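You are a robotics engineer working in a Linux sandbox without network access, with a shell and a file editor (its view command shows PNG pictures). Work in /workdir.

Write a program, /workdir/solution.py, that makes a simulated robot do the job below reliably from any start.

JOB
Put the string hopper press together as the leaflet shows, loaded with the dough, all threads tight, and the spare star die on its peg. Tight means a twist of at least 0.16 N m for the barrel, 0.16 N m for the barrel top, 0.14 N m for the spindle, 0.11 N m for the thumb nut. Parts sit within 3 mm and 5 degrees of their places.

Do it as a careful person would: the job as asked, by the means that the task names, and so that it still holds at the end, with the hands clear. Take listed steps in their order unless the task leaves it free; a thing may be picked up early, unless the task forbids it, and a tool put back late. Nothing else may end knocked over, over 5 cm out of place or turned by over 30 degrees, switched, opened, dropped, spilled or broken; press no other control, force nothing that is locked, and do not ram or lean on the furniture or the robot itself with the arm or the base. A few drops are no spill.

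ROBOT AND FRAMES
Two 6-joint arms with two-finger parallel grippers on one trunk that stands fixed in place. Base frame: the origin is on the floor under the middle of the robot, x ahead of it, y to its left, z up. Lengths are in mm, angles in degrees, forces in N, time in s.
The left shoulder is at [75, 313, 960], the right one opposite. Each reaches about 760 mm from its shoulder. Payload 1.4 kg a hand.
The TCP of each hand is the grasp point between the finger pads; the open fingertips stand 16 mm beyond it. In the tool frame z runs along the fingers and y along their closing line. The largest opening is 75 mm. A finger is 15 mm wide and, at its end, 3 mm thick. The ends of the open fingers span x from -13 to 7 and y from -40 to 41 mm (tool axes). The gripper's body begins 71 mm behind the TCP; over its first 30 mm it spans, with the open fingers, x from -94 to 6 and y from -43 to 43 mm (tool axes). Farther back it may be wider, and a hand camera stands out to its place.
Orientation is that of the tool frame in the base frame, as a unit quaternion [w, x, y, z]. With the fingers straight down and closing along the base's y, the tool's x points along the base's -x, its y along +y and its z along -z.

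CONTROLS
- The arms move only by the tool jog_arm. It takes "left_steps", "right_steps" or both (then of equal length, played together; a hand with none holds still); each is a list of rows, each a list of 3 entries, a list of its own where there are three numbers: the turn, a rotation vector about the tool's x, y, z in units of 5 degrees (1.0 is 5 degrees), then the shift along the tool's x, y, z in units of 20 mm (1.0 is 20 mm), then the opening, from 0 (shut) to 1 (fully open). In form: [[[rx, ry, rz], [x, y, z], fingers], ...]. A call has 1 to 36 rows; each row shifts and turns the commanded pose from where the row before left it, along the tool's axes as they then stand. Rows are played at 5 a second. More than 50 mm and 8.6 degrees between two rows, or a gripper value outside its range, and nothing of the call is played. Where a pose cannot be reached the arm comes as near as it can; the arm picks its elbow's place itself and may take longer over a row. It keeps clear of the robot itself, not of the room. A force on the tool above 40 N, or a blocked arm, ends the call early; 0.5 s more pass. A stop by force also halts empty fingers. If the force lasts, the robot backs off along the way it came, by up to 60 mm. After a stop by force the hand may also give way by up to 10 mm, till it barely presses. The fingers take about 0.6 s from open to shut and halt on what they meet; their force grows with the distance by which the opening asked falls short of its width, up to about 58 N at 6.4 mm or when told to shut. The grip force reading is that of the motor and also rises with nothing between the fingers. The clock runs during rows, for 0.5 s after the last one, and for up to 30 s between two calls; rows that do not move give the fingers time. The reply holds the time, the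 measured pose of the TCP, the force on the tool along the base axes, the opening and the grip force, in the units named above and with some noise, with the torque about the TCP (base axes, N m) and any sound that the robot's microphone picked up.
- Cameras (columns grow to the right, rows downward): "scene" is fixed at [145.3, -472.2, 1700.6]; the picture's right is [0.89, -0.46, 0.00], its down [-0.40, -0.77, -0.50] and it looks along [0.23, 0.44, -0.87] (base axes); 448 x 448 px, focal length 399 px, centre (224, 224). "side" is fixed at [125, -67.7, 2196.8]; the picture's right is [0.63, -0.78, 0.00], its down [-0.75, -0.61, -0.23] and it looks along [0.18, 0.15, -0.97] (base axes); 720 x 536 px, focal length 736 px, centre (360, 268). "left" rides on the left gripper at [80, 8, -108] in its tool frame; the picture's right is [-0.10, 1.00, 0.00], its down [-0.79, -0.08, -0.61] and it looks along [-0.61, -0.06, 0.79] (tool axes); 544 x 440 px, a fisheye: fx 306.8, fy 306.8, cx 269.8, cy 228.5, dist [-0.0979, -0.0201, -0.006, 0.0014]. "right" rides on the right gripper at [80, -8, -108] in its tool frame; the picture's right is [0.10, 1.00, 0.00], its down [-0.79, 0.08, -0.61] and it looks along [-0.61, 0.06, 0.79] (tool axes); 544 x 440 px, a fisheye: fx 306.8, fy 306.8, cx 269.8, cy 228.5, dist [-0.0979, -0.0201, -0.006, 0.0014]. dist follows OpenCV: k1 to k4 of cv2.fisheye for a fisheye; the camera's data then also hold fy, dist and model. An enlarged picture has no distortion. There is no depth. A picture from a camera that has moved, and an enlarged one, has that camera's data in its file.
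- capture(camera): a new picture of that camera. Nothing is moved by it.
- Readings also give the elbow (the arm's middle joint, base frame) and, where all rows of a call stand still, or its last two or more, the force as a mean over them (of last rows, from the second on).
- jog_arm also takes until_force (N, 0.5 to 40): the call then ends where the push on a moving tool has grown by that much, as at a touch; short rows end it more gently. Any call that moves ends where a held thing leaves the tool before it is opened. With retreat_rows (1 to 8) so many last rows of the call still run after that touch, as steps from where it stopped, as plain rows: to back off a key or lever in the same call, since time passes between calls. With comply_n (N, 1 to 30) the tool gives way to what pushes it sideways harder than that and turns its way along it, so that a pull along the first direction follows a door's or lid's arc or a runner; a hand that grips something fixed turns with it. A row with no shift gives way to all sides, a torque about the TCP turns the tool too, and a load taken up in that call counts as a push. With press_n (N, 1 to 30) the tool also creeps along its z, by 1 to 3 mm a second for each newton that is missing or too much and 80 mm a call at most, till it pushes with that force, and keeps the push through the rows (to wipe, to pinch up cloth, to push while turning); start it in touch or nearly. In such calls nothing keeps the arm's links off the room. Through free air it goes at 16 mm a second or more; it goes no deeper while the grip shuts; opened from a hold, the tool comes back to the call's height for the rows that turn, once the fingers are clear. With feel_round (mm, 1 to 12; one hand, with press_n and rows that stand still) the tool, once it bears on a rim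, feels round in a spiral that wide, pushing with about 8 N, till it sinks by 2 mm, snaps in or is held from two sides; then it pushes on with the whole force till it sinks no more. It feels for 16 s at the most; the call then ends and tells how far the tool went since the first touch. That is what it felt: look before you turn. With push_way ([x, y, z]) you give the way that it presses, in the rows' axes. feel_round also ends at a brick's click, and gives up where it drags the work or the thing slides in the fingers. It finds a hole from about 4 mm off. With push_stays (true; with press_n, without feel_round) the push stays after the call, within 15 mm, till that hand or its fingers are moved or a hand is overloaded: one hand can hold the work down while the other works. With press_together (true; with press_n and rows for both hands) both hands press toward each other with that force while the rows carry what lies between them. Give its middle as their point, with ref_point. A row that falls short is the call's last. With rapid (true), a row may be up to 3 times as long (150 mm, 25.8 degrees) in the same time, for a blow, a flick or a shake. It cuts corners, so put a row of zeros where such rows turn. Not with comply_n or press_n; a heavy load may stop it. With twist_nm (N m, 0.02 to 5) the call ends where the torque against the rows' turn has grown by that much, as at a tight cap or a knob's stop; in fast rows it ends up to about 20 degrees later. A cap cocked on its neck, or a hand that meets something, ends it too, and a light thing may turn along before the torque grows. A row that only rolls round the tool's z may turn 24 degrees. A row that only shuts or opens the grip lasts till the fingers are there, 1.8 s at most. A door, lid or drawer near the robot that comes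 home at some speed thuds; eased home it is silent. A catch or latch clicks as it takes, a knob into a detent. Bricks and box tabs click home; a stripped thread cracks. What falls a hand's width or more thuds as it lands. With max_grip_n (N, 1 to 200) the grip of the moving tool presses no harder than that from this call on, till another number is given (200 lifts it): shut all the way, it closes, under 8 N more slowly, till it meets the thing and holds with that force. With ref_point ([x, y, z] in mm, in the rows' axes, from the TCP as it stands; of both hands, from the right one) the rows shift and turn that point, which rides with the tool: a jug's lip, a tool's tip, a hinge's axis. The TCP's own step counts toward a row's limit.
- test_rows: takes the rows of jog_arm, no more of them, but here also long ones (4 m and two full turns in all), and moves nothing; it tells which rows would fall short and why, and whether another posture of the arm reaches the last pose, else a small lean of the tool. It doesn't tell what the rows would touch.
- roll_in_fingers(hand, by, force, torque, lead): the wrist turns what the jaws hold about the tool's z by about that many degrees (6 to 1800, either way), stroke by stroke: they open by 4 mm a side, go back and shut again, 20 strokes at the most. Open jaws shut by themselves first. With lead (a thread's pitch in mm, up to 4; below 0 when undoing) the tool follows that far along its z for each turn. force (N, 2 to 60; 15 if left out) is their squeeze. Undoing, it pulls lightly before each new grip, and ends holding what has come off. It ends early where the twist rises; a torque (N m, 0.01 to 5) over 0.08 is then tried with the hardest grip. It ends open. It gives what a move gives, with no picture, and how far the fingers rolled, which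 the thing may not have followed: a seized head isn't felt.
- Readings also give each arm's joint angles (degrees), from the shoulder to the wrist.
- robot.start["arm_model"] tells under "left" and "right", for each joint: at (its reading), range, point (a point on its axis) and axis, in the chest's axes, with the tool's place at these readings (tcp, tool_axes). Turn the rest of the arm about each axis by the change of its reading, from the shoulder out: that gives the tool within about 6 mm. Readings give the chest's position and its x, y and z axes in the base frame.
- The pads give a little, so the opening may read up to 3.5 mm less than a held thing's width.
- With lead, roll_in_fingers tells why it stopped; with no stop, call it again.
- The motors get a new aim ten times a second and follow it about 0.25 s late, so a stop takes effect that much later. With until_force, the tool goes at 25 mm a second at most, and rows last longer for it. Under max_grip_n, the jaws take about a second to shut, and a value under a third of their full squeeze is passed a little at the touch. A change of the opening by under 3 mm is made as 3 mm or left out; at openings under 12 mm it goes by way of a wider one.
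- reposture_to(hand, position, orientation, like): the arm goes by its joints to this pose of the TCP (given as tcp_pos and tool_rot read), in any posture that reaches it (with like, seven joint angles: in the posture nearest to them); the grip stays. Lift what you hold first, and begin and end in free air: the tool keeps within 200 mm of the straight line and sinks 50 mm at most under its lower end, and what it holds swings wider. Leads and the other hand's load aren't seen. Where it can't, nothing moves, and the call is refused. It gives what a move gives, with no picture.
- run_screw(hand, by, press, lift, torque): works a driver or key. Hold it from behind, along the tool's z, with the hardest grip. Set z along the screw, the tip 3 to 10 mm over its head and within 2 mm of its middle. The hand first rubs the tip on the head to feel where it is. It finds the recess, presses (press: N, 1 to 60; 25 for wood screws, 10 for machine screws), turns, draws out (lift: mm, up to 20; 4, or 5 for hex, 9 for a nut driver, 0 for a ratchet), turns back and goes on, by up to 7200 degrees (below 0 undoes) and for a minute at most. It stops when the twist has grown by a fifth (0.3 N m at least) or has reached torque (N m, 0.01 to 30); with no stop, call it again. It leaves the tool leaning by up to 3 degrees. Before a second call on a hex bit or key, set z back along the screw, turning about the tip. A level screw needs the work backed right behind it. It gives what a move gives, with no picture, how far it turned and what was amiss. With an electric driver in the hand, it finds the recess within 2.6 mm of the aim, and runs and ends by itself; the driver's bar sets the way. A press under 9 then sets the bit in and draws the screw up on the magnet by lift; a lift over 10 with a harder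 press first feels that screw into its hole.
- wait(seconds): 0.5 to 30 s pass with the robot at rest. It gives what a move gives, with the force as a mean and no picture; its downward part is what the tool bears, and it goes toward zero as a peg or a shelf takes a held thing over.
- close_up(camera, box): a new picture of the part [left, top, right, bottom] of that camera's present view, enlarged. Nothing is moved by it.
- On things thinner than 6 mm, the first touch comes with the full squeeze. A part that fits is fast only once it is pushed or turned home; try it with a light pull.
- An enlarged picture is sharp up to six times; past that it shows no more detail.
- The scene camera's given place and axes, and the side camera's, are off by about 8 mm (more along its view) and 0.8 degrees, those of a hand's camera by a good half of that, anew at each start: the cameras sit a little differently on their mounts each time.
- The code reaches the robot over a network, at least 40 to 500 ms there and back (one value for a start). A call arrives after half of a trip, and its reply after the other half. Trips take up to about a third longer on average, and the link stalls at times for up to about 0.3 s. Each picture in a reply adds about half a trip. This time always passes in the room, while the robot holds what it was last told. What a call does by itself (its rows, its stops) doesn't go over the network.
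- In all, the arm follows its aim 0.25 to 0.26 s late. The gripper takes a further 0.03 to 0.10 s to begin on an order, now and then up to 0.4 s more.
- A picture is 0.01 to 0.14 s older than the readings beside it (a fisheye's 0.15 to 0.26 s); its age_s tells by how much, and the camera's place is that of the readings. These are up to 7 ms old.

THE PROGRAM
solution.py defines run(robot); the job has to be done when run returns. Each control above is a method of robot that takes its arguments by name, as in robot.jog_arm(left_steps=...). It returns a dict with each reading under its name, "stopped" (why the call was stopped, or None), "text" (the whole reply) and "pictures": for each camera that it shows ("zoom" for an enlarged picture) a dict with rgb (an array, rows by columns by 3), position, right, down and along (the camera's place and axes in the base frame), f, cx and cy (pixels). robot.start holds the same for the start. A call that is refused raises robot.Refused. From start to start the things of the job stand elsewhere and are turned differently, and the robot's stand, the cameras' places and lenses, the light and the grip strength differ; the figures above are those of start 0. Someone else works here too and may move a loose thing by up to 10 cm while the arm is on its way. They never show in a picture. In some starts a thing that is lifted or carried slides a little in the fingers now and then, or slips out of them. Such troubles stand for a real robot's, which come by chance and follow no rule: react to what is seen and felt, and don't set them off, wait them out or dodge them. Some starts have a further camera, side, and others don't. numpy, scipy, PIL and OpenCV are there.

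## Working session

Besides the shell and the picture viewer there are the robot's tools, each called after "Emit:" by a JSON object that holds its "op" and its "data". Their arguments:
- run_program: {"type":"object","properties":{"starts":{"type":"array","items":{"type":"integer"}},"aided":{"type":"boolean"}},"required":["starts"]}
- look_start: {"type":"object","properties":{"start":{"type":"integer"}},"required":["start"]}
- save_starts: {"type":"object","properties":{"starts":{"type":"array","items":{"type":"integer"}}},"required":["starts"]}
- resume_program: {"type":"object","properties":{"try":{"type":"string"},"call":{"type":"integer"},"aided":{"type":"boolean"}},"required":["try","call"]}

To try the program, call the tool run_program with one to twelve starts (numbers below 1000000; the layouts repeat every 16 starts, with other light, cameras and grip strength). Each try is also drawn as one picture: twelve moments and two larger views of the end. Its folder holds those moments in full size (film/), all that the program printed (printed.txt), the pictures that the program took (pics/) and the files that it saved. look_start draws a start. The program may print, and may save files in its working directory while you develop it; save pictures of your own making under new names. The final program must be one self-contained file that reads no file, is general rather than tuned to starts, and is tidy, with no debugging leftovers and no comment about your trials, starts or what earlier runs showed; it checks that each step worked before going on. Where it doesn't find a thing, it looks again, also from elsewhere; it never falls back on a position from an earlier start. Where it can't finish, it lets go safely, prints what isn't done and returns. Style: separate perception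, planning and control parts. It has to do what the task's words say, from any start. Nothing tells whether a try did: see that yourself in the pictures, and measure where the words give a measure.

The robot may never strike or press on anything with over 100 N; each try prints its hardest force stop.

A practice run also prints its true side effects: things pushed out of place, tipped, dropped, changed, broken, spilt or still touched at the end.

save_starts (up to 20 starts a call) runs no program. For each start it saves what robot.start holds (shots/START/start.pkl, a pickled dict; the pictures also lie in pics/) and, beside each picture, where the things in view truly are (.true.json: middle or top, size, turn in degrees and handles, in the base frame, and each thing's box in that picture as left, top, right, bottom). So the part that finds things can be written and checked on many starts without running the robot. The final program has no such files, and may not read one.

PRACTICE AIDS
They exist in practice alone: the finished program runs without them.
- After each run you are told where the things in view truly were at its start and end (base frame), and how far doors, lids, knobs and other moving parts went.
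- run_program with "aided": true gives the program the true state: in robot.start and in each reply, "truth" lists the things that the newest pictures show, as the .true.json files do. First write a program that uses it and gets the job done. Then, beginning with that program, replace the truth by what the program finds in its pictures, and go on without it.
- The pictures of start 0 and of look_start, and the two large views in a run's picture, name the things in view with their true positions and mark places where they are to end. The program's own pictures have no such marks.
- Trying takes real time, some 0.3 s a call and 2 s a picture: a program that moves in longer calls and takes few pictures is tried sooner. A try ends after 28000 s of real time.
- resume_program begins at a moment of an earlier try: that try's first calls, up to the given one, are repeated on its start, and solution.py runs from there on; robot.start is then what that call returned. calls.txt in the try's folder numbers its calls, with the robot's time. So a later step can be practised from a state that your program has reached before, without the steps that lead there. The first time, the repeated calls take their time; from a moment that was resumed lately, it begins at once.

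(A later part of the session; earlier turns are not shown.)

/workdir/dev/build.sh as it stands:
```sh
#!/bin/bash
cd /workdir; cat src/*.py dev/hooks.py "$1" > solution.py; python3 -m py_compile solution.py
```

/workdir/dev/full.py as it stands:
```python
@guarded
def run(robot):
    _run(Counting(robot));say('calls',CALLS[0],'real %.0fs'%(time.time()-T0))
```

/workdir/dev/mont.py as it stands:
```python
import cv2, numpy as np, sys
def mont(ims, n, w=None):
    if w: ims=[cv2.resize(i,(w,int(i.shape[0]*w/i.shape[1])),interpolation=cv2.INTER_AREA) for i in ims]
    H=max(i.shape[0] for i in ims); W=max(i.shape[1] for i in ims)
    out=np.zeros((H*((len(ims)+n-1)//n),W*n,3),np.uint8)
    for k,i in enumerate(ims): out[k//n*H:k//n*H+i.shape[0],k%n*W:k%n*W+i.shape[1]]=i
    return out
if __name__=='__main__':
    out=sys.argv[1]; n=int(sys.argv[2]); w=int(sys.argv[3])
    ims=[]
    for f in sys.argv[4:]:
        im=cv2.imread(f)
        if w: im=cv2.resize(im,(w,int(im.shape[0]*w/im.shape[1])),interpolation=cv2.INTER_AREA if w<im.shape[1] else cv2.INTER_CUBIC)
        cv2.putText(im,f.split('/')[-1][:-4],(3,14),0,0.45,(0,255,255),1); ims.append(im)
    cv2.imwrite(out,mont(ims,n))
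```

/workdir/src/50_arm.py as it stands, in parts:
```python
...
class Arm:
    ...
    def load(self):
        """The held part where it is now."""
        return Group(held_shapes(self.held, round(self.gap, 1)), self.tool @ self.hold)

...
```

View /workdir/runs/066_start84/film.png

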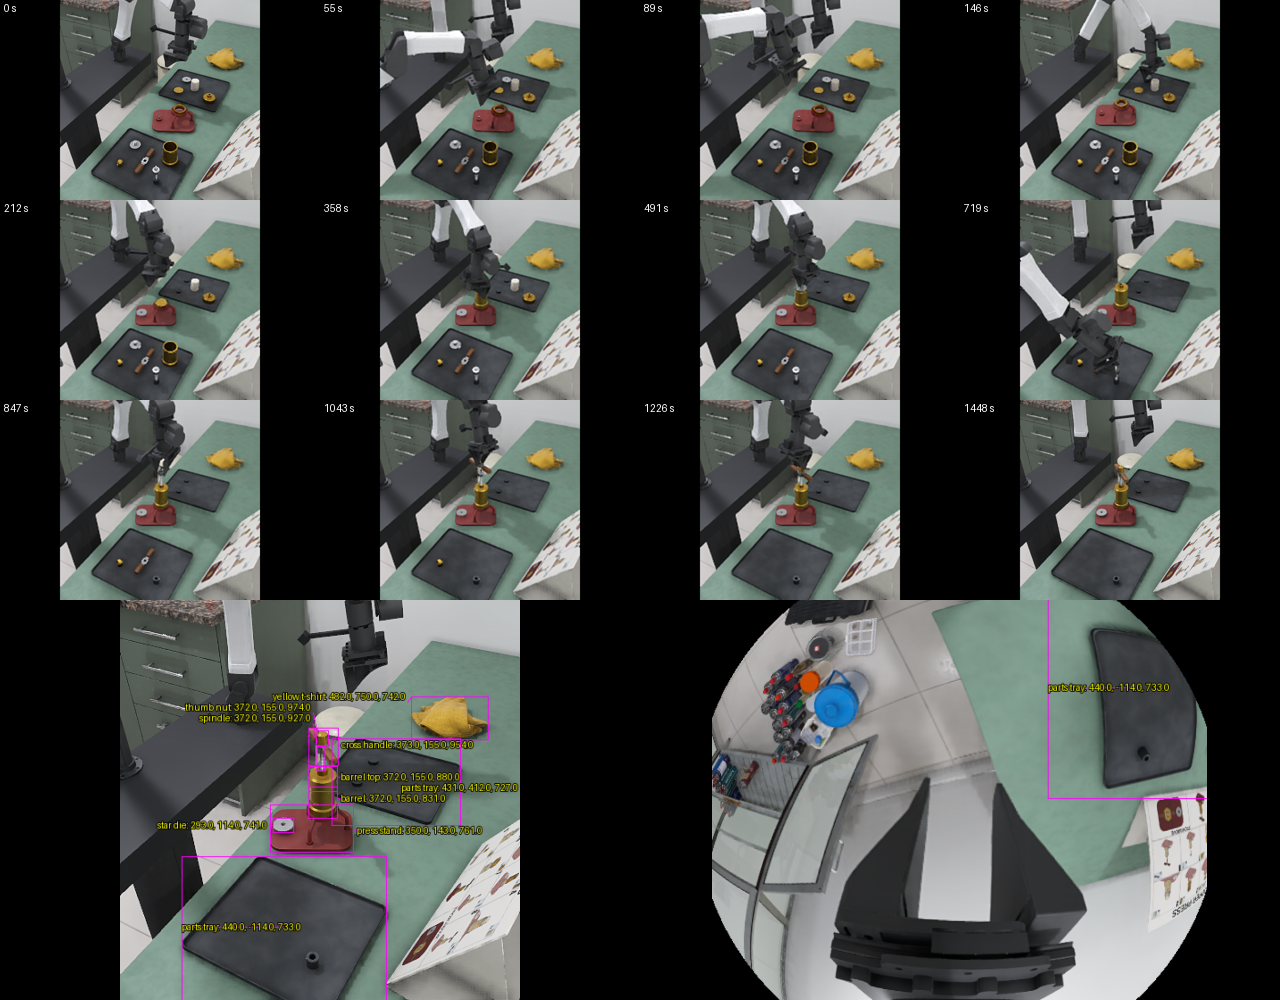

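```bash
cd /workdir; P=runs/066_start84/pics; python3 dev/mont.py /tmp/m.jpg 4 400 $P/529_zoom.png $P/533_zoom.png $P/547_right.png $P/548_zoom.png $P/553_zoom.png $P/561_zoom.png $P/566_zoom.png $P/571_zoom.png $P/581_zoom.png $P/589_zoom.png $P/598_zoom.png $P/715_zoom.png; sed -n '478,500p' runs/066_start84/calls.txt
```

```text
478 981.4 s jog_arm
479 981.6 s close_up
480 983.8 s jog_arm
481 985.8 s jog_arm
482 986.9 s jog_arm
483 990.9 s jog_arm
484 991.9 s reposture_to
485 992.8 s reposture_to
486 994.2 s jog_arm
487 996.4 s jog_arm
488 997.4 s reposture_to
489 1002.5 s jog_arm
490 1003.4 s reposture_to
491 1006.8 s jog_arm
492 1007.0 s capture
493 1007.9 s close_up
494 1010.7 s reposture_to
495 1014.1 s jog_arm
496 1015.0 s reposture_to
497 1021.4 s jog_arm
498 1021.6 s close_up
499 1023.3 s jog_arm
500 1024.5 s jog_arm
```

View /tmp/m.jpg

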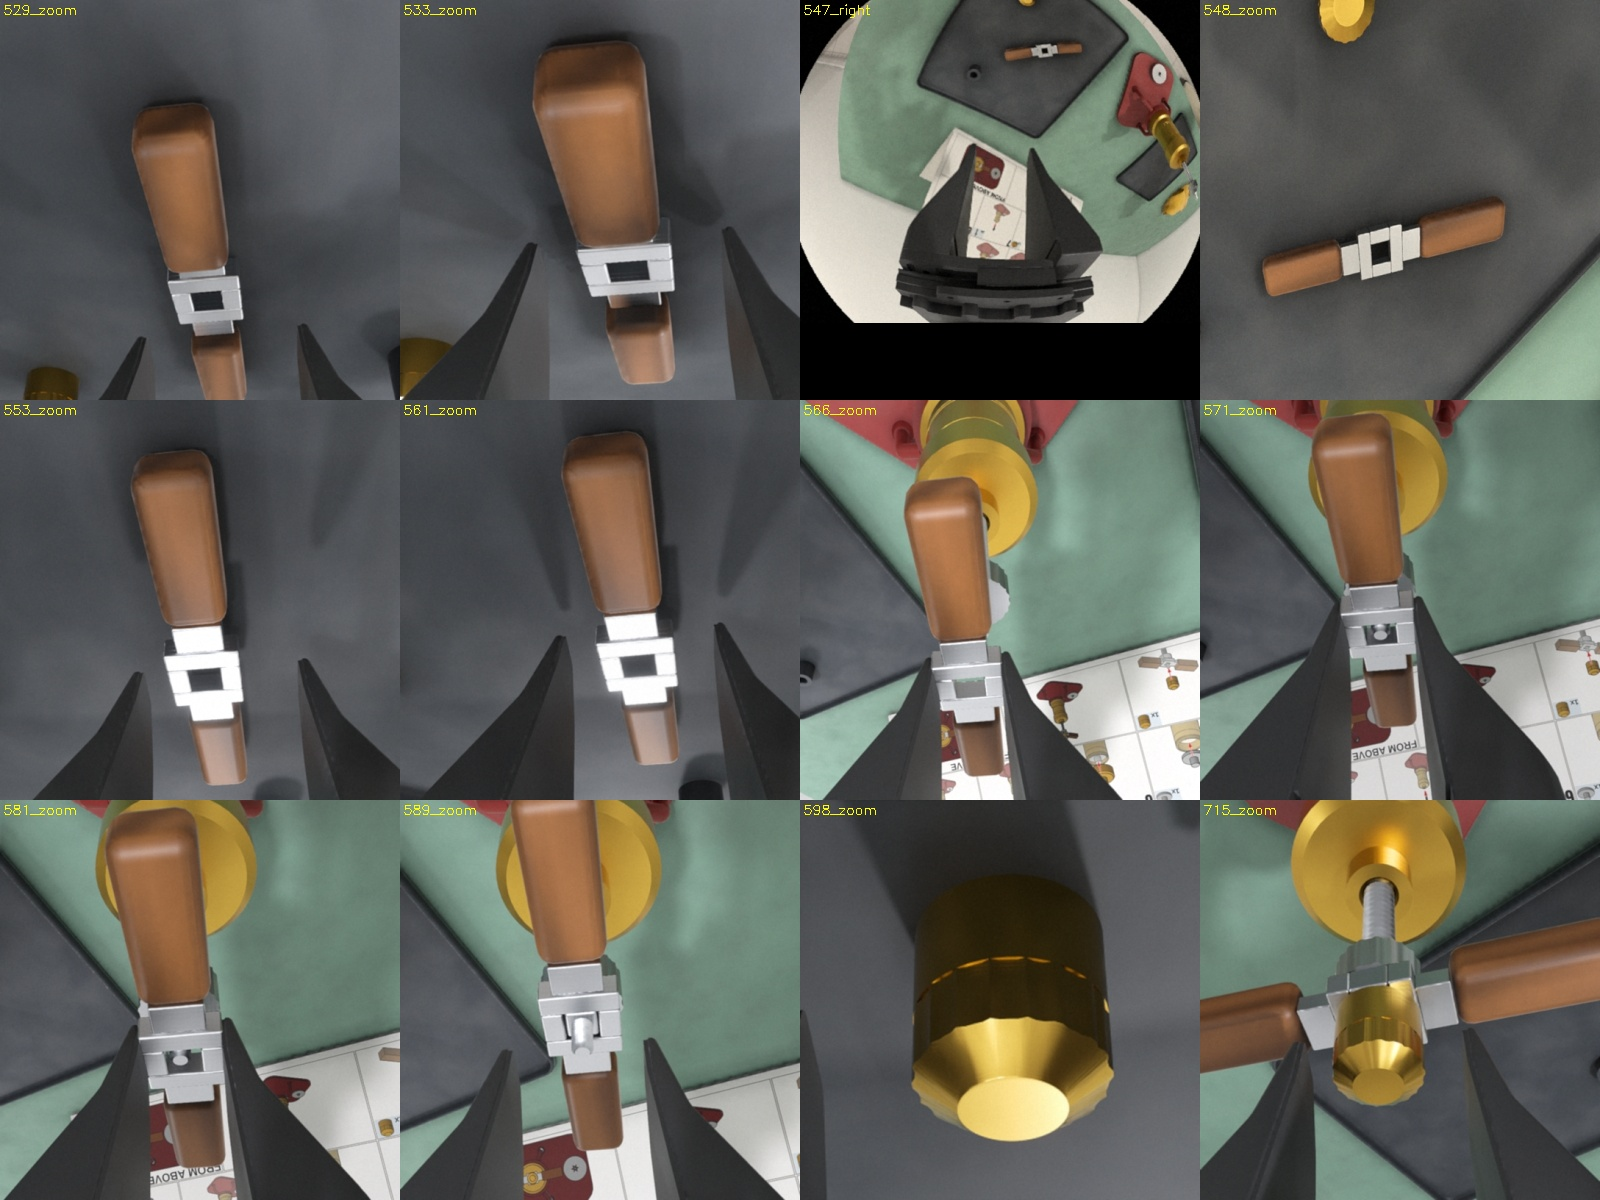

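```bash
cd /workdir; P=runs/066_start71/pics; ls $P | grep png | sort -n | tr '\n' ' ' | cut -c1-1900; echo; awk '{print $4}' runs/066_start71/calls.txt | sort | uniq -c; grep -n "close_up\|capture" runs/066_start71/calls.txt | awk '{printf "%s(%d) ", $1,$2}' | sed 's/[0-9]*://g' | cut -c1-1900
```

```text
000_left.png 000_right.png 000_scene.png 000_side.png 006_zoom.png 007_left.png 008_zoom.png 012_zoom.png 016_zoom.png 020_zoom.png 023_zoom.png 027_left.png 031_left.png 037_zoom.png 038_right.png 039_zoom.png 043_zoom.png 044_right.png 049_zoom.png 050_right.png 054_zoom.png 058_right.png 061_right.png 065_zoom.png 090_zoom.png 091_right.png 097_zoom.png 098_zoom.png 103_zoom.png 109_zoom.png 110_left.png 117_zoom.png 128_zoom.png 131_zoom.png 134_zoom.png 142_zoom.png 151_zoom.png 153_zoom.png 158_zoom.png 161_zoom.png 162_zoom.png 174_zoom.png 183_zoom.png 188_zoom.png 194_zoom.png 196_zoom.png 204_zoom.png 208_zoom.png 211_zoom.png 217_zoom.png 219_zoom.png 225_zoom.png 227_right.png 231_zoom.png 232_right.png 243_zoom.png 245_right.png 249_zoom.png 251_right.png 255_zoom.png 256_right.png 263_zoom.png 265_right.png 273_zoom.png 274_right.png 276_zoom.png 278_right.png 285_zoom.png 287_right.png 291_zoom.png 293_right.png 296_zoom.png 298_right.png 314_zoom.png 316_right.png 319_zoom.png 321_right.png 331_zoom.png 352_zoom.png 354_zoom.png 356_right.png 384_zoom.png 386_right.png 415_zoom.png 417_right.png 446_zoom.png 448_right.png 477_zoom.png 479_right.png 508_zoom.png 510_right.png 537_zoom.png 539_right.png 568_zoom.png 570_right.png 601_zoom.png 603_right.png 630_zoom.png 632_right.png 659_zoom.png 661_right.png 687_zoom.png 689_right.png 706_zoom.png 707_right.png 713_zoom.png 714_zoom.png 726_zoom.png 732_zoom.png 733_left.png 738_zoom.png 745_zoom.png 747_zoom.png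 751_zoom.png 756_zoom.png 762_zoom.png 768_zoom.png 774_zoom.png 776_zoom.png 780_zoom.png 785_zoom.png 786_zoom.png 802_zoom.png 808_zoom.png 810_zoom.png 812_zoom.png 821_zoom.png 847_zoom.png 849_right.png 855_zoom.png 857_right.png 861_zoom.png 890_zoom.png 892_right.png 897_zoom.png 899_right.png 903_zoom.png 929_zoom.png 931_right.png 960_zoom.png 962_right.png 990_zoom.png 992_right.png 

     49 capture
    173 close_up
   1460 jog_arm
    579 reposture_to
    113 wait
5(9) 6(9) 7(12) 10(16) 13(21) 16(26) 19(30) 22(35) 25(39) 30(49) 31(49) 32(51) 35(56) 36(57) 39(65) 40(65) 43(71) 46(77) 49(81) 52(87) 72(114) 73(115) 78(128) 79(129) 83(133) 88(143) 89(144) 95(156) 105(165) 108(167) 110(170) 118(179) 126(187) 128(190) 132(195) 135(201) 136(201) 147(213) 155(220) 160(224) 165(233) 167(235) 174(242) 178(245) 181(249) 186(259) 188(261) 193(272) 195(274) 199(279) 200(280) 210(291) 212(293) 216(298) 218(300) 221(306) 222(307) 229(316) 231(318) 238(325) 239(326) 241(331) 243(333) 249(341) 251(343) 255(347) 257(349) 260(355) 262(357) 277(374) 279(376) 281(381) 283(382) 292(405) 311(475) 313(477) 315(478) 340(531) 342(533) 370(568) 372(570) 400(605) 402(607) 430(642) 432(644) 460(679) 462(681) 488(713) 490(715) 518(749) 520(750) 550(786) 552(788) 578(819) 580(821) 606(853) 608(855) 634(887) 636(888) 652(913) 653(914) 659(929) 660(929) 672(941) 677(953) 678(954) 683(961) 690(968) 692(972) 696(979) 701(988) 707(994) 712(1004) 718(1010) 720(1014) 724(1020) 729(1030) 730(1031) 746(1047) 751(1058) 753(1060) 755(1063) 764(1087) 789(1161) 791(1163) 796(1170) 798(1172) 802(1181) 830(1234) 832(1236) 837(1243) 839(1245) 843(1254) 869(1286) 871(1288) 899(1321) 901(1322) 929(1355) 931(1357) 936(1364) 938(1366) 942(1376) 964(1404) 966(1406) 994(1439) 996(1440) 1024(1473) 1026(1475) 1054(1507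) 1056(1509) 1082(1540) 1108(1570) 1134(1600) 1162(1631) 1188(1661) 1214(1691) 1242(1722) 1270(1754) 1298(1785) 1324(1814) 1354(1847) 1363(1857) 1367(1866) 1391(1897) 1417(1926) 1443(1956) 1469(1985) 1471(1987) 1497(2016) 1523(2046) 1549(2075) 1575(2105) 1603(2136) 1629(2165) 1657(2197) 1683(2226) 1711(2258) 1739(2289) 1767(2321) 1776(2331) 1780(2340) 1804(2371) 1832(2402) 1860(2433) 1888(2464) 1916(2495) 1942(2524) 1972(2557) 2002(2591) 2030(2622) 2045(2643) 2049(2651) 2050(2652) 2056(2658) 2061(2669) 2064(2672) 2066(2675) 2073(2691) 2092(2746) 2114(2811) 2161(2892) 
```

```bash
cd /workdir; P=runs/066_start71/pics; python3 dev/mont.py /tmp/m.jpg 4 400 $P/331_zoom.png $P/354_zoom.png $P/356_right.png $P/508_zoom.png $P/821_zoom.png $P/847_zoom.png $P/855_zoom.png $P/861_zoom.png $P/890_zoom.png $P/929_zoom.png $P/990_zoom.png $P/992_right.png; ls $P | grep png | sort -n | tail -n +141 | tr '\n' ' ' | cut -c1-1200
```

```text
962_right.png 990_zoom.png 992_right.png 998_zoom.png 1000_right.png 1004_zoom.png 1026_zoom.png 1028_right.png 1057_zoom.png 1059_right.png 1087_zoom.png 1089_right.png 1117_zoom.png 1119_right.png 1146_zoom.png 1172_zoom.png 1199_zoom.png 1227_zoom.png 1253_zoom.png 1280_zoom.png 1308_zoom.png 1336_zoom.png 1365_zoom.png 1391_zoom.png 1421_zoom.png 1430_zoom.png 1435_zoom.png 1459_zoom.png 1485_zoom.png 1511_zoom.png 1538_zoom.png 1540_zoom.png 1566_zoom.png 1592_zoom.png 1619_zoom.png 1645_zoom.png 1673_zoom.png 1699_zoom.png 1728_zoom.png 1754_zoom.png 1782_zoom.png 1810_zoom.png 1839_zoom.png 1848_zoom.png 1852_zoom.png 1876_zoom.png 1904_zoom.png 1933_zoom.png 1961_zoom.png 1989_zoom.png 2015_zoom.png 2046_zoom.png 2076_zoom.png 2104_zoom.png 2119_zoom.png 2123_zoom.png 2124_zoom.png 2130_zoom.png 2135_zoom.png 2138_zoom.png 2140_zoom.png 2148_zoom.png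 2167_zoom.png 2189_zoom.png 2237_zoom.png 2238_zoom.png 2242_zoom.png 2246_zoom.png 2251_zoom.png 2256_zoom.png 2258_zoom.png 2265_zoom.png 2267_zoom.png 2270_zoom.png 2273_zoom.png 2274_zoom.png 2281_zoom.png 2286_zoom.png 2292_zoom.png 2294_zoom.png 2301_zoom.png 2324_zoom.png 2348_zoom.png 2376_zoom.png 2402_zoom.png 2449_zo
```

View /tmp/m.jpg

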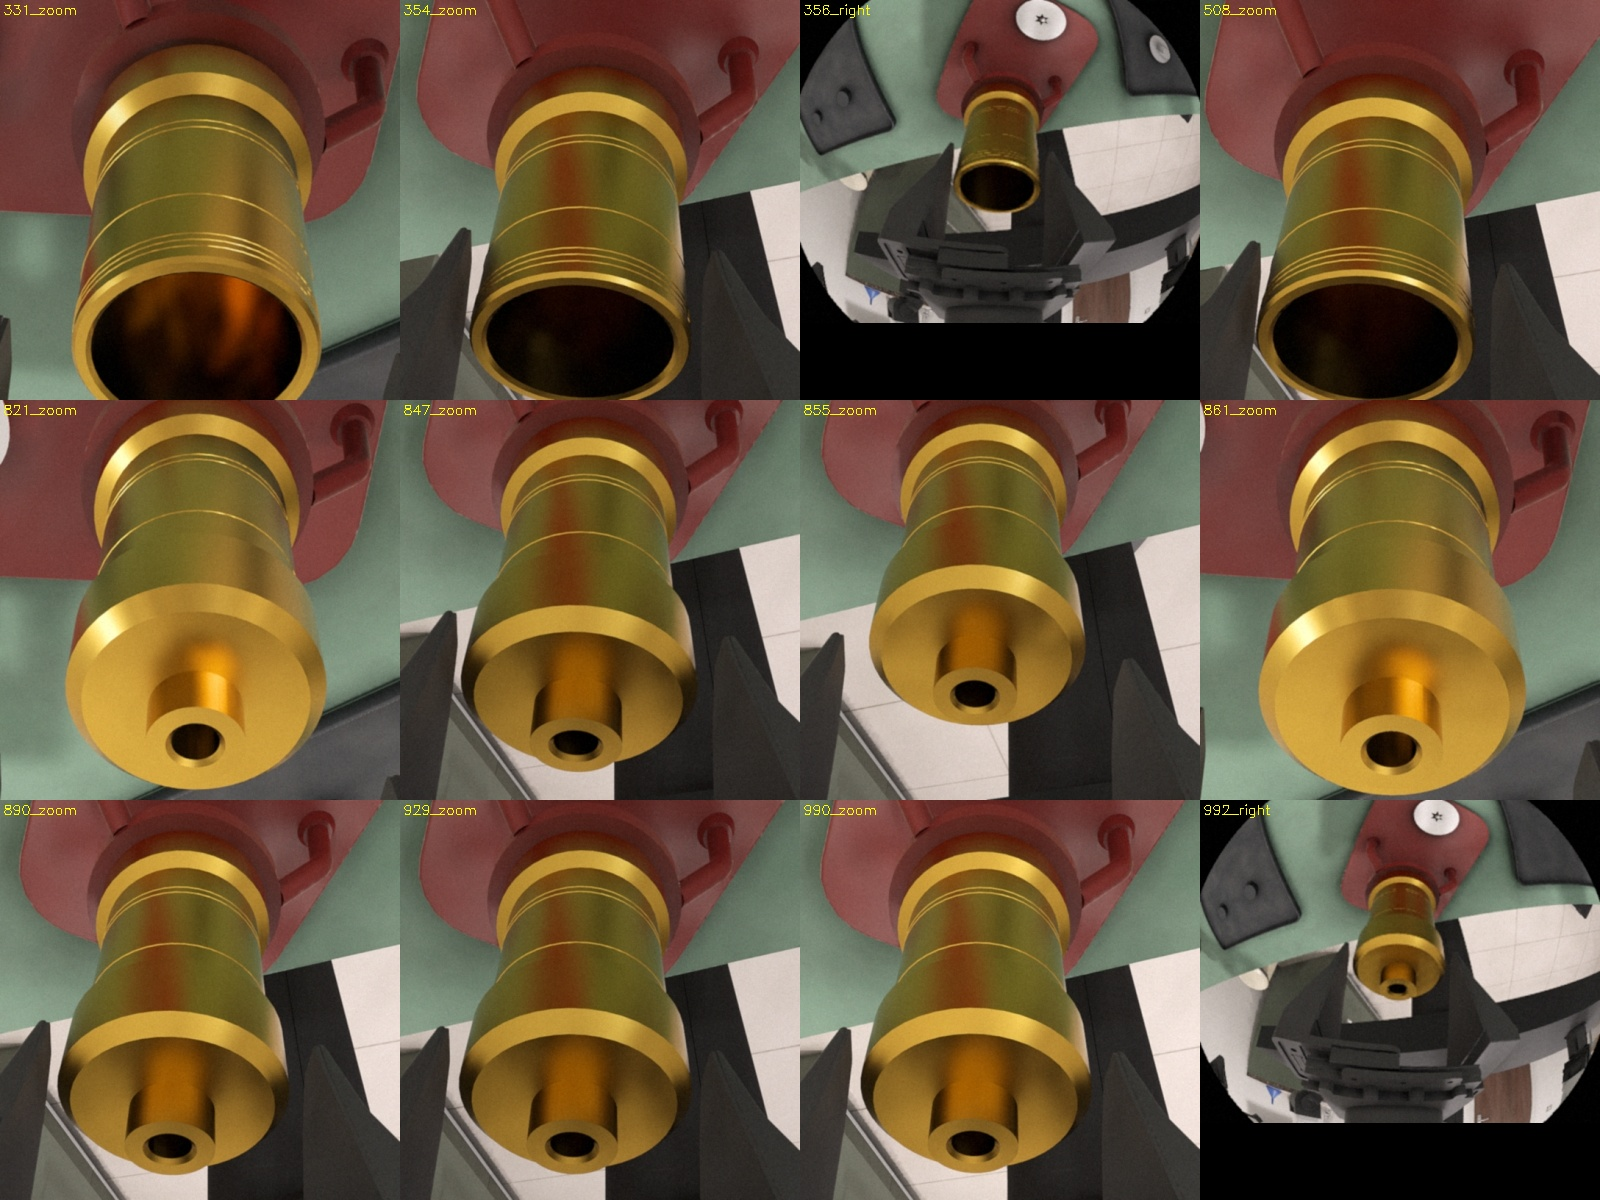

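```bash
cd /workdir; sed -n '186,200p;336,346p;1076,1084p' runs/066_start71/calls.txt | tr '\n' ';'; echo; python3 - <<'E'
import json
for n in ('354_zoom','356_right','331_zoom','1146_zoom','847_zoom','849_right'):
    d=json.load(open(f'/workdir/runs/066_start71/pics/{n}.json'));print(n,{k:v for k,v in d.items() if k in('position','f','cx','cy','age_s','along')})
E
dev/build.sh dev/full.py
```

```text
186 259.3 s close_up;187 261.7 s jog_arm;188 261.9 s close_up;189 263.9 s jog_arm;190 265.7 s jog_arm;191 266.6 s jog_arm;192 272.1 s jog_arm;193 272.2 s close_up;194 273.4 s wait;195 274.1 s capture;196 275.2 s wait;197 277.8 s jog_arm;198 279.8 s jog_arm;199 279.9 s close_up;200 280.6 s capture;336 528.0 s reposture_to;337 529.5 s jog_arm;338 530.3 s reposture_to;339 531.5 s jog_arm;340 531.6 s close_up;341 532.9 s wait;342 533.5 s capture;343 534.7 s wait;344 540.0 s jog_arm;345 541.0 s jog_arm;346 541.9 s reposture_to;1076 1535.0 s jog_arm;1077 1536.0 s jog_arm;1078 1536.8 s reposture_to;1079 1538.2 s jog_arm;1080 1539.1 s reposture_to;1081 1540.3 s jog_arm;1082 1540.4 s close_up;1083 1541.6 s wait;1084 1544.0 s jog_arm;
354_zoom {'position': [459.4, -57.5, 943.2], 'along': [-0.698, 0.2997, -0.6503], 'f': 759.3, 'cx': 248.9, 'cy': 396.7, 'age_s': 0.211}
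356_right {'position': [459.4, -57.5, 943.2], 'along': [-0.6979, 0.2997, -0.6504], 'f': 306.8, 'cx': 269.8, 'cy': 228.5, 'age_s': 0.213}
331_zoom {'position': [296.7, -86.7, 993.9], 'along': [0.4891, 0.538, -0.6866], 'f': 1086.8, 'cx': 260.4, 'cy': 556.0, 'age_s': 0.233}
1146_zoom {'position': [459.6, -57.6, 969.7], 'along': [-0.6901, 0.302, -0.6576], 'f': 749.6, 'cx': 225.2, 'cy': 400.2, 'age_s': 0.22}
847_zoom {'position': [460.6, -59.4, 966.9], 'along': [-0.6976, 0.298, -0.6516], 'f': 761.9, 'cx': 247.5, 'cy': 375.6, 'age_s': 0.229}
849_right {'position': [460.6, -59.4, 967.0], 'along': [-0.6975, 0.298, -0.6517], 'f': 306.8, 'cx': 269.8, 'cy': 228.5, 'age_s': 0.231}
```

Emit:
{"op": "run_program", "data": {"starts": [71], "aided": true}}

```text
start 71: the program ran to its end; ended at 1335 s after 710 calls; force stops 0; side effects: none; picture: runs/067_start71/film.png
truly, at the start (base frame, mm): press stand middle [548.0, -3.0, 761.0], turned 130.0 degrees; brass die middle [441.0, 221.0, 735.0], turned -94.0 degrees; star die middle [449.0, 326.0, 735.0], turned -94.0 degrees; dough roll middle [569.0, 316.0, 751.0], turned -94.0 degrees; piston middle [403.0, -216.0, 736.0], turned -89.0 degrees; cross handle middle [479.0, -264.0, 731.0], turned -89.0 degrees; barrel middle [558.0, -213.0, 765.0], turned -89.0 degrees; barrel top middle [588.0, 246.0, 742.0], turned -8.0 degrees; spindle middle [560.0, -318.0, 769.0], turned -89.0 degrees; thumb nut middle [405.0, -321.0, 736.0], turned -89.0 degrees; parts tray middle [511.0, 276.0, 727.0], turned -94.0 degrees; yellow t-shirt middle [532.0, 600.0, 742.0], its own corners (two of the hem, then the upper outer ends) [[481.0, 576.0, 723.0], [536.0, 606.0, 722.0], [565.0, 538.0, 721.0], [488.0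, 715.0, 721.0]], the middle of its top edge [578.0, 635.0, 722.0], 22% lying open; parts tray middle [479.0, -274.0, 733.0], turned -89.0 degrees
truly, at the end (base frame, mm): press stand middle [390.0, -12.0, 761.0], turned 138.0 degrees; brass die middle [372.0, 5.0, 800.0], turned -125.0 degrees; star die middle [438.0, -54.0, 741.0], turned -141.0 degrees; dough roll middle [371.0, 7.0, 829.0], turned -139.0 degrees; piston middle [371.0, 5.0, 868.0], turned -58.0 degrees; cross handle middle [372.0, 5.0, 961.0], turned -172.0 degrees; barrel middle [372.0, 5.0, 831.0], turned 5.0 degrees; barrel top middle [372.0, 5.0, 880.0], turned 15.0 degrees; spindle middle [372.0, 5.0, 927.0], turned 6.0 degrees; thumb nut middle [372.0, 5.0, 974.0], turned -8.0 degrees; parts tray middle [479.0, -274.0, 733.0], turned -89.0 degrees; parts tray middle [511.0, 276.0, 727.0], turned -94.0 degrees; yellow t-shirt middle [532.0, 600.0, 742.0], its own corners (two of the hem, then the upper outer ends) [[481.0, 576.0, 723.0], [536.0, 606.0, 722.0], [565.0, 538.0, 721.0], [488.0, 715.0, 721.0]], the middle of its top edge [578.0, 635.0, 722.0], 22% lying open
The press is together, and the star die is on its peg.
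calls 710 real 1908s
```

```bash
cd /workdir; for d in runs/065_* runs/066_* runs/067_*; do echo -n "$(basename $d): $(grep -c wait $d/calls.txt)/$(grep -c capture $d/calls.txt)/$(grep -c close_up $d/calls.txt)  "; done; echo; cat src/25_chain.py src/34_reckon.py; grep -B2 -A3 " LOOK " runs/067_start71/dev.log | cut -c1-230 | head -30
```

```text
065_start59: 0/7/95  065_start64: 0/7/88  065_start65: 5/12/91  065_start68: 0/7/84  065_start70: 7/8/94  065_start72: 0/10/97  065_start73: 9/10/94  065_start74: 20/8/103  066_start60: 3/17/105  066_start61: 1/7/88  066_start62: 0/6/97  066_start63: 18/11/93  066_start66: 35/10/107  066_start67: 1/6/99  066_start69: 1/6/93  066_start71: 113/49/173  066_start75: 0/9/93  066_start84: 0/11/93  066_start88: 0/11/108  066_start90: 2/7/98  067_start71: 13/6/89  


class Chain:
    """One arm's joints, as its readings tell them."""

    def __init__(self, model, chest):
        self.used = [i for i, (low, high) in enumerate(model["range"]) if high > low]
        self.zero = np.array(model["at"], float)[self.used]
        self.low, self.high = np.array(model["range"], float)[self.used].T
        self.points = apply(chest, model["point"])[self.used]
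        self.axes = unit(np.array(model["axis"], float)[self.used]) @ chest[:3, :3].T
        axes = Rotation.from_matrix(np.array(model["tool_axes"], float).T).as_matrix()
        self.tool = chest @ pose(model["tcp"], axes)

    def forward(self, joints):
        """The tool's pose, its twist for a degree of each joint, and the joints' places."""
        turn, shift, points, axes = np.eye(3), np.zeros(3), [], []
        for point, axis, change in zip(self.points, self.axes, joints - self.zero):
            points.append(turn @ point + shift)
            axes.append(turn @ axis)
            turn = turn @ rotation(axis * change)
            shift = points[-1] - turn @ point
        tool, points, axes = pose(shift, turn) @ self.tool, np.array(points), np.array(axes)
        rates = np.c_[np.radians(np.cross(axes, tool[:3, 3] - points)), axes].T
        return tool, rates, points


def solve_joints(forward, target, joints, low=-np.inf, high=np.inf):
    """Joint angles within the limits that bring the tool to the target, or None."""
    weights, last = np.array([1, 1, 1, 4, 4, 4.0]), np.inf
    for _ in range(30):
        tool, rates = forward(joints)[:2]
        miss, rates = difference(target, tool) * weights, rates * weights[:, None]
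        if norm(miss) < 0.03:
            return joints
        if abs(last - norm(miss)) < 0.003 * norm(miss):
            break
        change = np.linalg.solve(rates.T @ rates + 0.02 * np.eye(6), rates.T @ miss)
        change *= min(1.0, 30 / max(np.abs(change).max(), 1e-9))
        joints, last = np.clip(joints + change, low, high), norm(miss)
    return None


# ======================================================================
# Perception: where the hands and the stand truly are
# ======================================================================

SIDES = ("left", "right")
USUAL_TABLE = 720.0
# An arm's errors, six of each: of its joints' zeros, of its foot, of its tool, the joints'
# play, their sag under load, and a slack that holds only near the present posture.
ZEROS, FOOT, TOOL, PLAY, SAG, SLACK = (slice(i, i + 6) for i in range(0, 36, 6))
SLACK_SPREAD = np.array([0.8, 0.8, 0.8, 0.2, 0.2, 0.2])
ERROR_SPREAD = np.r_[[3.0] * 6, 8, 8, 8, 1, 1, 1, 0.7, 0.7, 0.7, 0.4, 0.4, 0.4,
                     [0.08] * 6, [0.1] * 6, SLACK_SPREAD]
STAND_SPREAD = np.array([50, 50, 25, 0.03, 0.03, 20])
USUAL_PLAY = np.array([-0.15, 0, 0, 0, -0.08, -0.08])
STAND_SLOT = slice(72, 78)


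class Reckoner:
    """A Kalman filter that learns each arm's errors and the stand's pose from looks at it."""

    def __init__(self, chains):
        self.chains = chains
        self.slots = {side: slice(36 * i, 36 * i + 36) for i, side in enumerate(SIDES)}
        self.errors = np.zeros(72)
        for slot in self.slots.values():
            self.errors[slot][PLAY] = USUAL_PLAY
        self.stand = upright(0, 0, USUAL_TABLE)
        self.covariance = np.diag(np.r_[ERROR_SPREAD, ERROR_SPREAD, STAND_SPREAD] ** 2)

    @property
    def table(self):
        return self.stand[2, 3]

    def forward(self, side, joints, play):
        """Like Chain.forward, for the true tool; also how its pose hangs on the errors."""
        chain, errors = self.chains[side], self.errors[self.slots[side]]
        lever = chain.forward(joints)[1][2]
        tool, rates, places = chain.forward(
            joints + errors[ZEROS] + errors[PLAY] * play + errors[SAG] * lever)
        tool = shifted(turned(tool, errors[FOOT][3:], places[0]), errors[FOOT][:3])
        axes = np.kron(np.eye(2), tool[:3, :3])
        tool = nudged(tool, axes @ errors[TOOL] + errors[SLACK])
        return tool, rates, places, np.hstack([rates, carry_twist(places[0], tool[:3, 3]), axes,
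                                               rates * play, rates * lever, np.eye(6)])

    def note_motion(self, side, degrees):
        """An arm has moved by so many degrees, which wears off what was known of its slack."""
        kept = np.exp(-degrees / 15)
        slack = np.arange(78)[self.slots[side]][SLACK]
        self.errors[slack] *= kept
        self.covariance[slack] *= kept
        self.covariance[:, slack] *= kept
        self.covariance[slack, slack] += (1 - kept ** 2) * SLACK_SPREAD ** 2

    def doubt_stand(self, shift, turn):
        """The stand may have slid by about this much."""
        self.covariance[STAND_SLOT, STAND_SLOT] += np.diag([shift, shift, 0, 0, 0, turn]) ** 2

    def put_stand(self, frame):
        self.stand = upright(*frame[:2, 3], self.table, yaw_of(frame))
        self.doubt_stand(30, 10)

    def sight_model(self, side, joints, play):
        """How the stand's apparent pose hangs on all errors, and that pose's covariance."""
        tool, _, _, rates = self.forward(side, joints, play)
        matrix = np.zeros((6, 78))
        matrix[:, self.slots[side]] = -carry_twist(tool[:3, 3], self.stand[:3, 3]) @ rates
        matrix[:, STAND_SLOT] = np.eye(6)
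        return matrix, matrix @ self.covariance @ matrix.T

    def allow_for(self, side, joints, play, frame):
        """If the arm's errors cannot explain where the stand is seen, it must have moved."""
        miss = difference(frame, self.stand)
        if miss @ np.linalg.solve(self.sight_model(side, joints, play)[1], miss) > 25:
            self.doubt_stand(2 + norm(miss[:2]), 0.5 + abs(miss[5]))

    def take_in(self, side, joints, play, seen):
        """Learns from a fit of the stand that was made with sight_model's covariance."""
        self.allow_for(side, joints, play, seen.pose)
        miss = difference(seen.pose, self.stand)
        matrix, spread = self.sight_model(side, joints, play)
        gain = self.covariance @ matrix.T @ np.linalg.inv(spread)
        change = gain @ miss
        self.errors += change[:72]
        self.stand = nudged(self.stand, change[STAND_SLOT])
        self.covariance -= gain @ (spread - seen.covariance) @ gain.T
        self.covariance = (self.covariance + self.covariance.T) / 2
[134] r relax<travel t197 tip [ 535.5 -253.5  787.3] lag [ 0.09  0.05 -0.08 -0.01  0.01  0.06] mv [-0.09 -0.05  0.08  0.01 -0.01 -0.06] b [-0.  -0.  -0.1 -0.  -0.   0. ] gap 52.0 38.1 f [ 4.9 -0.2 -2.9] m [-0.02, 0.11, -0.01]
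[135] r follow<travel t202 tip [373.8 -26.9 865.6] lag [ 0.29  0.22  0.3  -0.53 -0.21 -0.3 ] mv [ 33.   -19.72  16.29  11.61 -13.56 -61.99] b [-0. -0. -0. -0. -0.  0.] gap 52.0 38.2 f [ 3.3  1.9 -0.8] m [-0.09, 0.04, -0.05]
[137] r LOOK t204 tip [373.8 -27.  865.5] lag [ 0.29  0.33  0.3  -0.45 -0.2  -0.28] mv [-0.   -0.01  0.05 -0.04 -0.   -0.  ] b [-0.  -0.1 -0.1 -0.  -0.  -0. ] gap 52.0 37.6 f [ 2.5  1.9 -1.4] m [-0.08, 0.03, -0.05]
[137] fit fit_hold sup 0.90 d [ 0.24  0.22 -0.15 -0.38 -0.37  0.19] sd [0.09 0.12 0.13 0.13 0.1  1.81]
[137] fit fix_hand sup 0.93 d [-1.08 -2.63  1.31 -0.1  -0.09  0.12] sd [0.11 0.18 0.27 0.12 0.11 0.11]
[137] WATCH bring barrel  off [ 3. -2.] z 92 yaw -131 tilt 1 stand [371.   6.] 138 101.61372896925982
--
[139] r settle<line_up t206 tip [374.4 -24.5 857.2] lag [ 0.05  0.01 -0.01 -0.36 -0.2  -0.09] mv [-0.05 -0.01  0.01 -0.29 -0.28  0.09] b [ 0.  -0.1 -0.1 -0.1 -0.1 -0.1] gap 52.0 38.3 f [ 0.1  1.9 -3.4] m [-0.1, 0.04, -0.01]
[140] r relax<settle t207 tip [374.1 -24.9 857.3] lag [-0.01  0.01 -0.   -0.12 -0.07 -0.  ] mv [ 0.01 -0.01  0.    0.11  0.07  0.  ] b [ 0.  -0.1 -0.1 -0.1 -0.  -0.1] gap 52.0 37.1 f [ 1.5  0.9 -2.7] m [-0.01, 0.05, -0.02]
[142] r LOOK t208 tip [374.2 -25.  857.2] lag [ 0.    0.   -0.01 -0.12 -0.08  0.  ] mv [-0.02  0.01  0.   -0.01  0.01 -0.01] b [ 0.  -0.1 -0.1 -0.1 -0.  -0.1] gap 52.0 37.7 f [ 0.5  0.1 -3. ] m [-0.01, 0.04, 0.02]
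[142] fit fit_hold sup 0.89 d [ 0.25  0.16 -0.1  -0.38 -0.38  0.18] sd [0.06 0.07 0.09 0.09 0.07 1.81]
[142] fit fix_hand sup 0.88 d [ 0.77 -0.48  0.27 -0.   -0.08 -0.14] sd [0.07 0.15 0.18 0.08 0.07 0.09]
[143] r settle<line_up t210 tip [374.5 -24.9 856.6] lag [ 0.11 -0.06  0.02 -0.48  0.01 -0.01] mv [-0.11  0.06 -0.02 -0.08 -0.01  0.01] b [ 0.  -0.1 -0.1 -0.1 -0.  -0.1] gap 52.0 38.2 f [ 0.4  0.8 -4.2] m [-0.07, 0.05, -0.03]
--
[147] fit fix_hand sup 0.90 d [-0.33 -0.25 -0.06 -0.05  0.04 -0.07] sd [0.06 0.12 0.16 0.07 0.06 0.07]
[148] r sink<enter t216 tip [373.7 -25.1 849.1] lag [-0.03  1.19 -0.12  0.31 -0.02  0.01] mv [ 0.03  1.04  0.11 -0.38  0.02 -0.02] b [ 0.  -0.1 -0.1 -0.3 -0.  -0.1] gap 52.0 38.0 f [-0.5 -0.6 -0.9] m [-0.08, 0.08, 0.02]
[150] r LOOK t217 tip [373.7 -25.1 849.1] lag [-0.03  1.19 -0.12  0.31 -0.02  0.01] mv [0. 0. 0. 0. 0. 0.] b [ 0.  -0.1 -0.1 -0.3 -0.  -0.1] gap 52.0 37.8 f [-1.  -1.1 -1.3] m [-0.07, 0.1, 0.0]
[150] fit fit_hold sup 0.89 d [ 0.21  0.91 -0.11  0.32 -0.31  0.21] sd [0.06 0.07 0.09 0.09 0.07 1.83]
[150] fit fix_hand sup 0.87 d [-0.37 -0.23 -0.23 -0.05  0.06 -0.01] sd [0.06 0.12 0.15 0.06 0.05 0.07]
[150] WATCH put_in barrel  off [ 1. -1.] z 78 yaw -131 tilt 1 stand [371.   6.] 138 
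--
[176] r relax<grip_anew t303 tip [371.9 -21.7 846.4] lag [-0.03  0.02 -0.01  0.09 -0.12  0.11] mv [ 0.03 -0.02  0.01 -0.09  0.12 -0.11] b [-0.  0. -0.  0. -0. -0.] gap 67.0 0.1 f [ 0.4 -1.5  0.6] m [0.02, 0.03, 0.01]
[177] r swing<wind t310 tip [373.5 -25.8 845.2] lag [ 0.1   0.44 -0.33  0.35  0.33 -0.61] mv [   2.33    0.07    0.16    1.76  -20.09 -212.62] b [-0.  0. -0.  0. -0. -0.] gap 67.0 0.0 f [-3.6 -3.2 -0.9] m [0.06, 0.0, -0.07]
[179] r LOOK t311 tip [373.5 -25.8 845.3] lag [ 0.1   0.45 -0.33  0.35  0.33 -0.61] mv [ 0.   -0.01 -0.    0.01  0.    0.  ] b [-0.  0. -0.  0. -0. -0.] gap 67.0 0.1 f [-2.7 -2.6 -0.2] m [0.02, 0.01, -0.01]
[179] fit fix_hand sup 0.92 d [-0.35 -1.95  0.17 -0.28  0.01  0.14] sd [0.11 0.07 0.15 0.07 0.08 0.08]
[179] fit fix_height sup 0.86 d [-0.48  0.21 -1.06 -0.03 -0.01 -0.  ] sd [0.06 0.06 0.08 0.06 0.07 0.01]
[179] WATCH see_thread barrel est z 70.2 off [1. 0.] z 72 yaw 154 tilt 0 stand [371.   5.] 138 
--
[332] r relax<grip_anew t588 tip [371.3 -21.3 871.1] lag [-0.05  0.03 -0.02  0.08 -0.1   0.06] mv [ 0.05 -0.03  0.02 -0.08  0.1  -0.06] b [-0.  0. -0.  0.  0. -0.] gap 74.0 0.0 f [-0.3  0.   0.5] m [0.0, -0.05, 0.0]
[333] r swing<wind t594 tip [374.  -26.2 871.4] lag [ 0.15  0.58 -0.7   0.76  0.41 -0.57] mv [   2.1    -0.51    0.79    1.11  -20.2  -213.45] b [-0.  0. -0.  0.  0. -0.] gap 74.0 0.0 f [ 0.1  0.  -0.1] m [0.01, -0.04, -0.04]
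```

```bash
cd /workdir; P=runs/066_start71/pics; python3 dev/mont.py /tmp/m.jpg 4 400 $P/161_zoom.png $P/162_zoom.png $P/174_zoom.png $P/196_zoom.png $P/204_zoom.png $P/208_zoom.png $P/217_zoom.png $P/219_zoom.png $P/225_zoom.png $P/227_right.png $P/243_zoom.png $P/314_zoom.png; sed -n '120,200p' runs/066_start71/calls.txt | awk '{printf "%s:%s ", $1, substr($4,1,3)}'
```

```text
120:jog 121:jog 122:jog 123:jog 124:jog 125:jog 126:clo 127:jog 128:clo 129:jog 130:jog 131:jog 132:clo 133:rep 134:jog 135:clo 136:clo 137:jog 138:jog 139:rep 140:jog 141:jog 142:jog 143:jog 144:jog 145:jog 146:rep 147:clo 148:jog 149:jog 150:jog 151:jog 152:jog 153:jog 154:rep 155:clo 156:jog 157:jog 158:jog 159:rep 160:clo 161:jog 162:jog 163:jog 164:jog 165:clo 166:jog 167:clo 168:jog 169:jog 170:jog 171:jog 172:jog 173:jog 174:clo 175:jog 176:jog 177:jog 178:clo 179:jog 180:jog 181:clo 182:rep 183:jog 184:rep 185:jog 186:clo 187:jog 188:clo 189:jog 190:jog 191:jog 192:jog 193:clo 194:wai 195:cap 196:wai 197:jog 198:jog 199:clo 200:cap 
```

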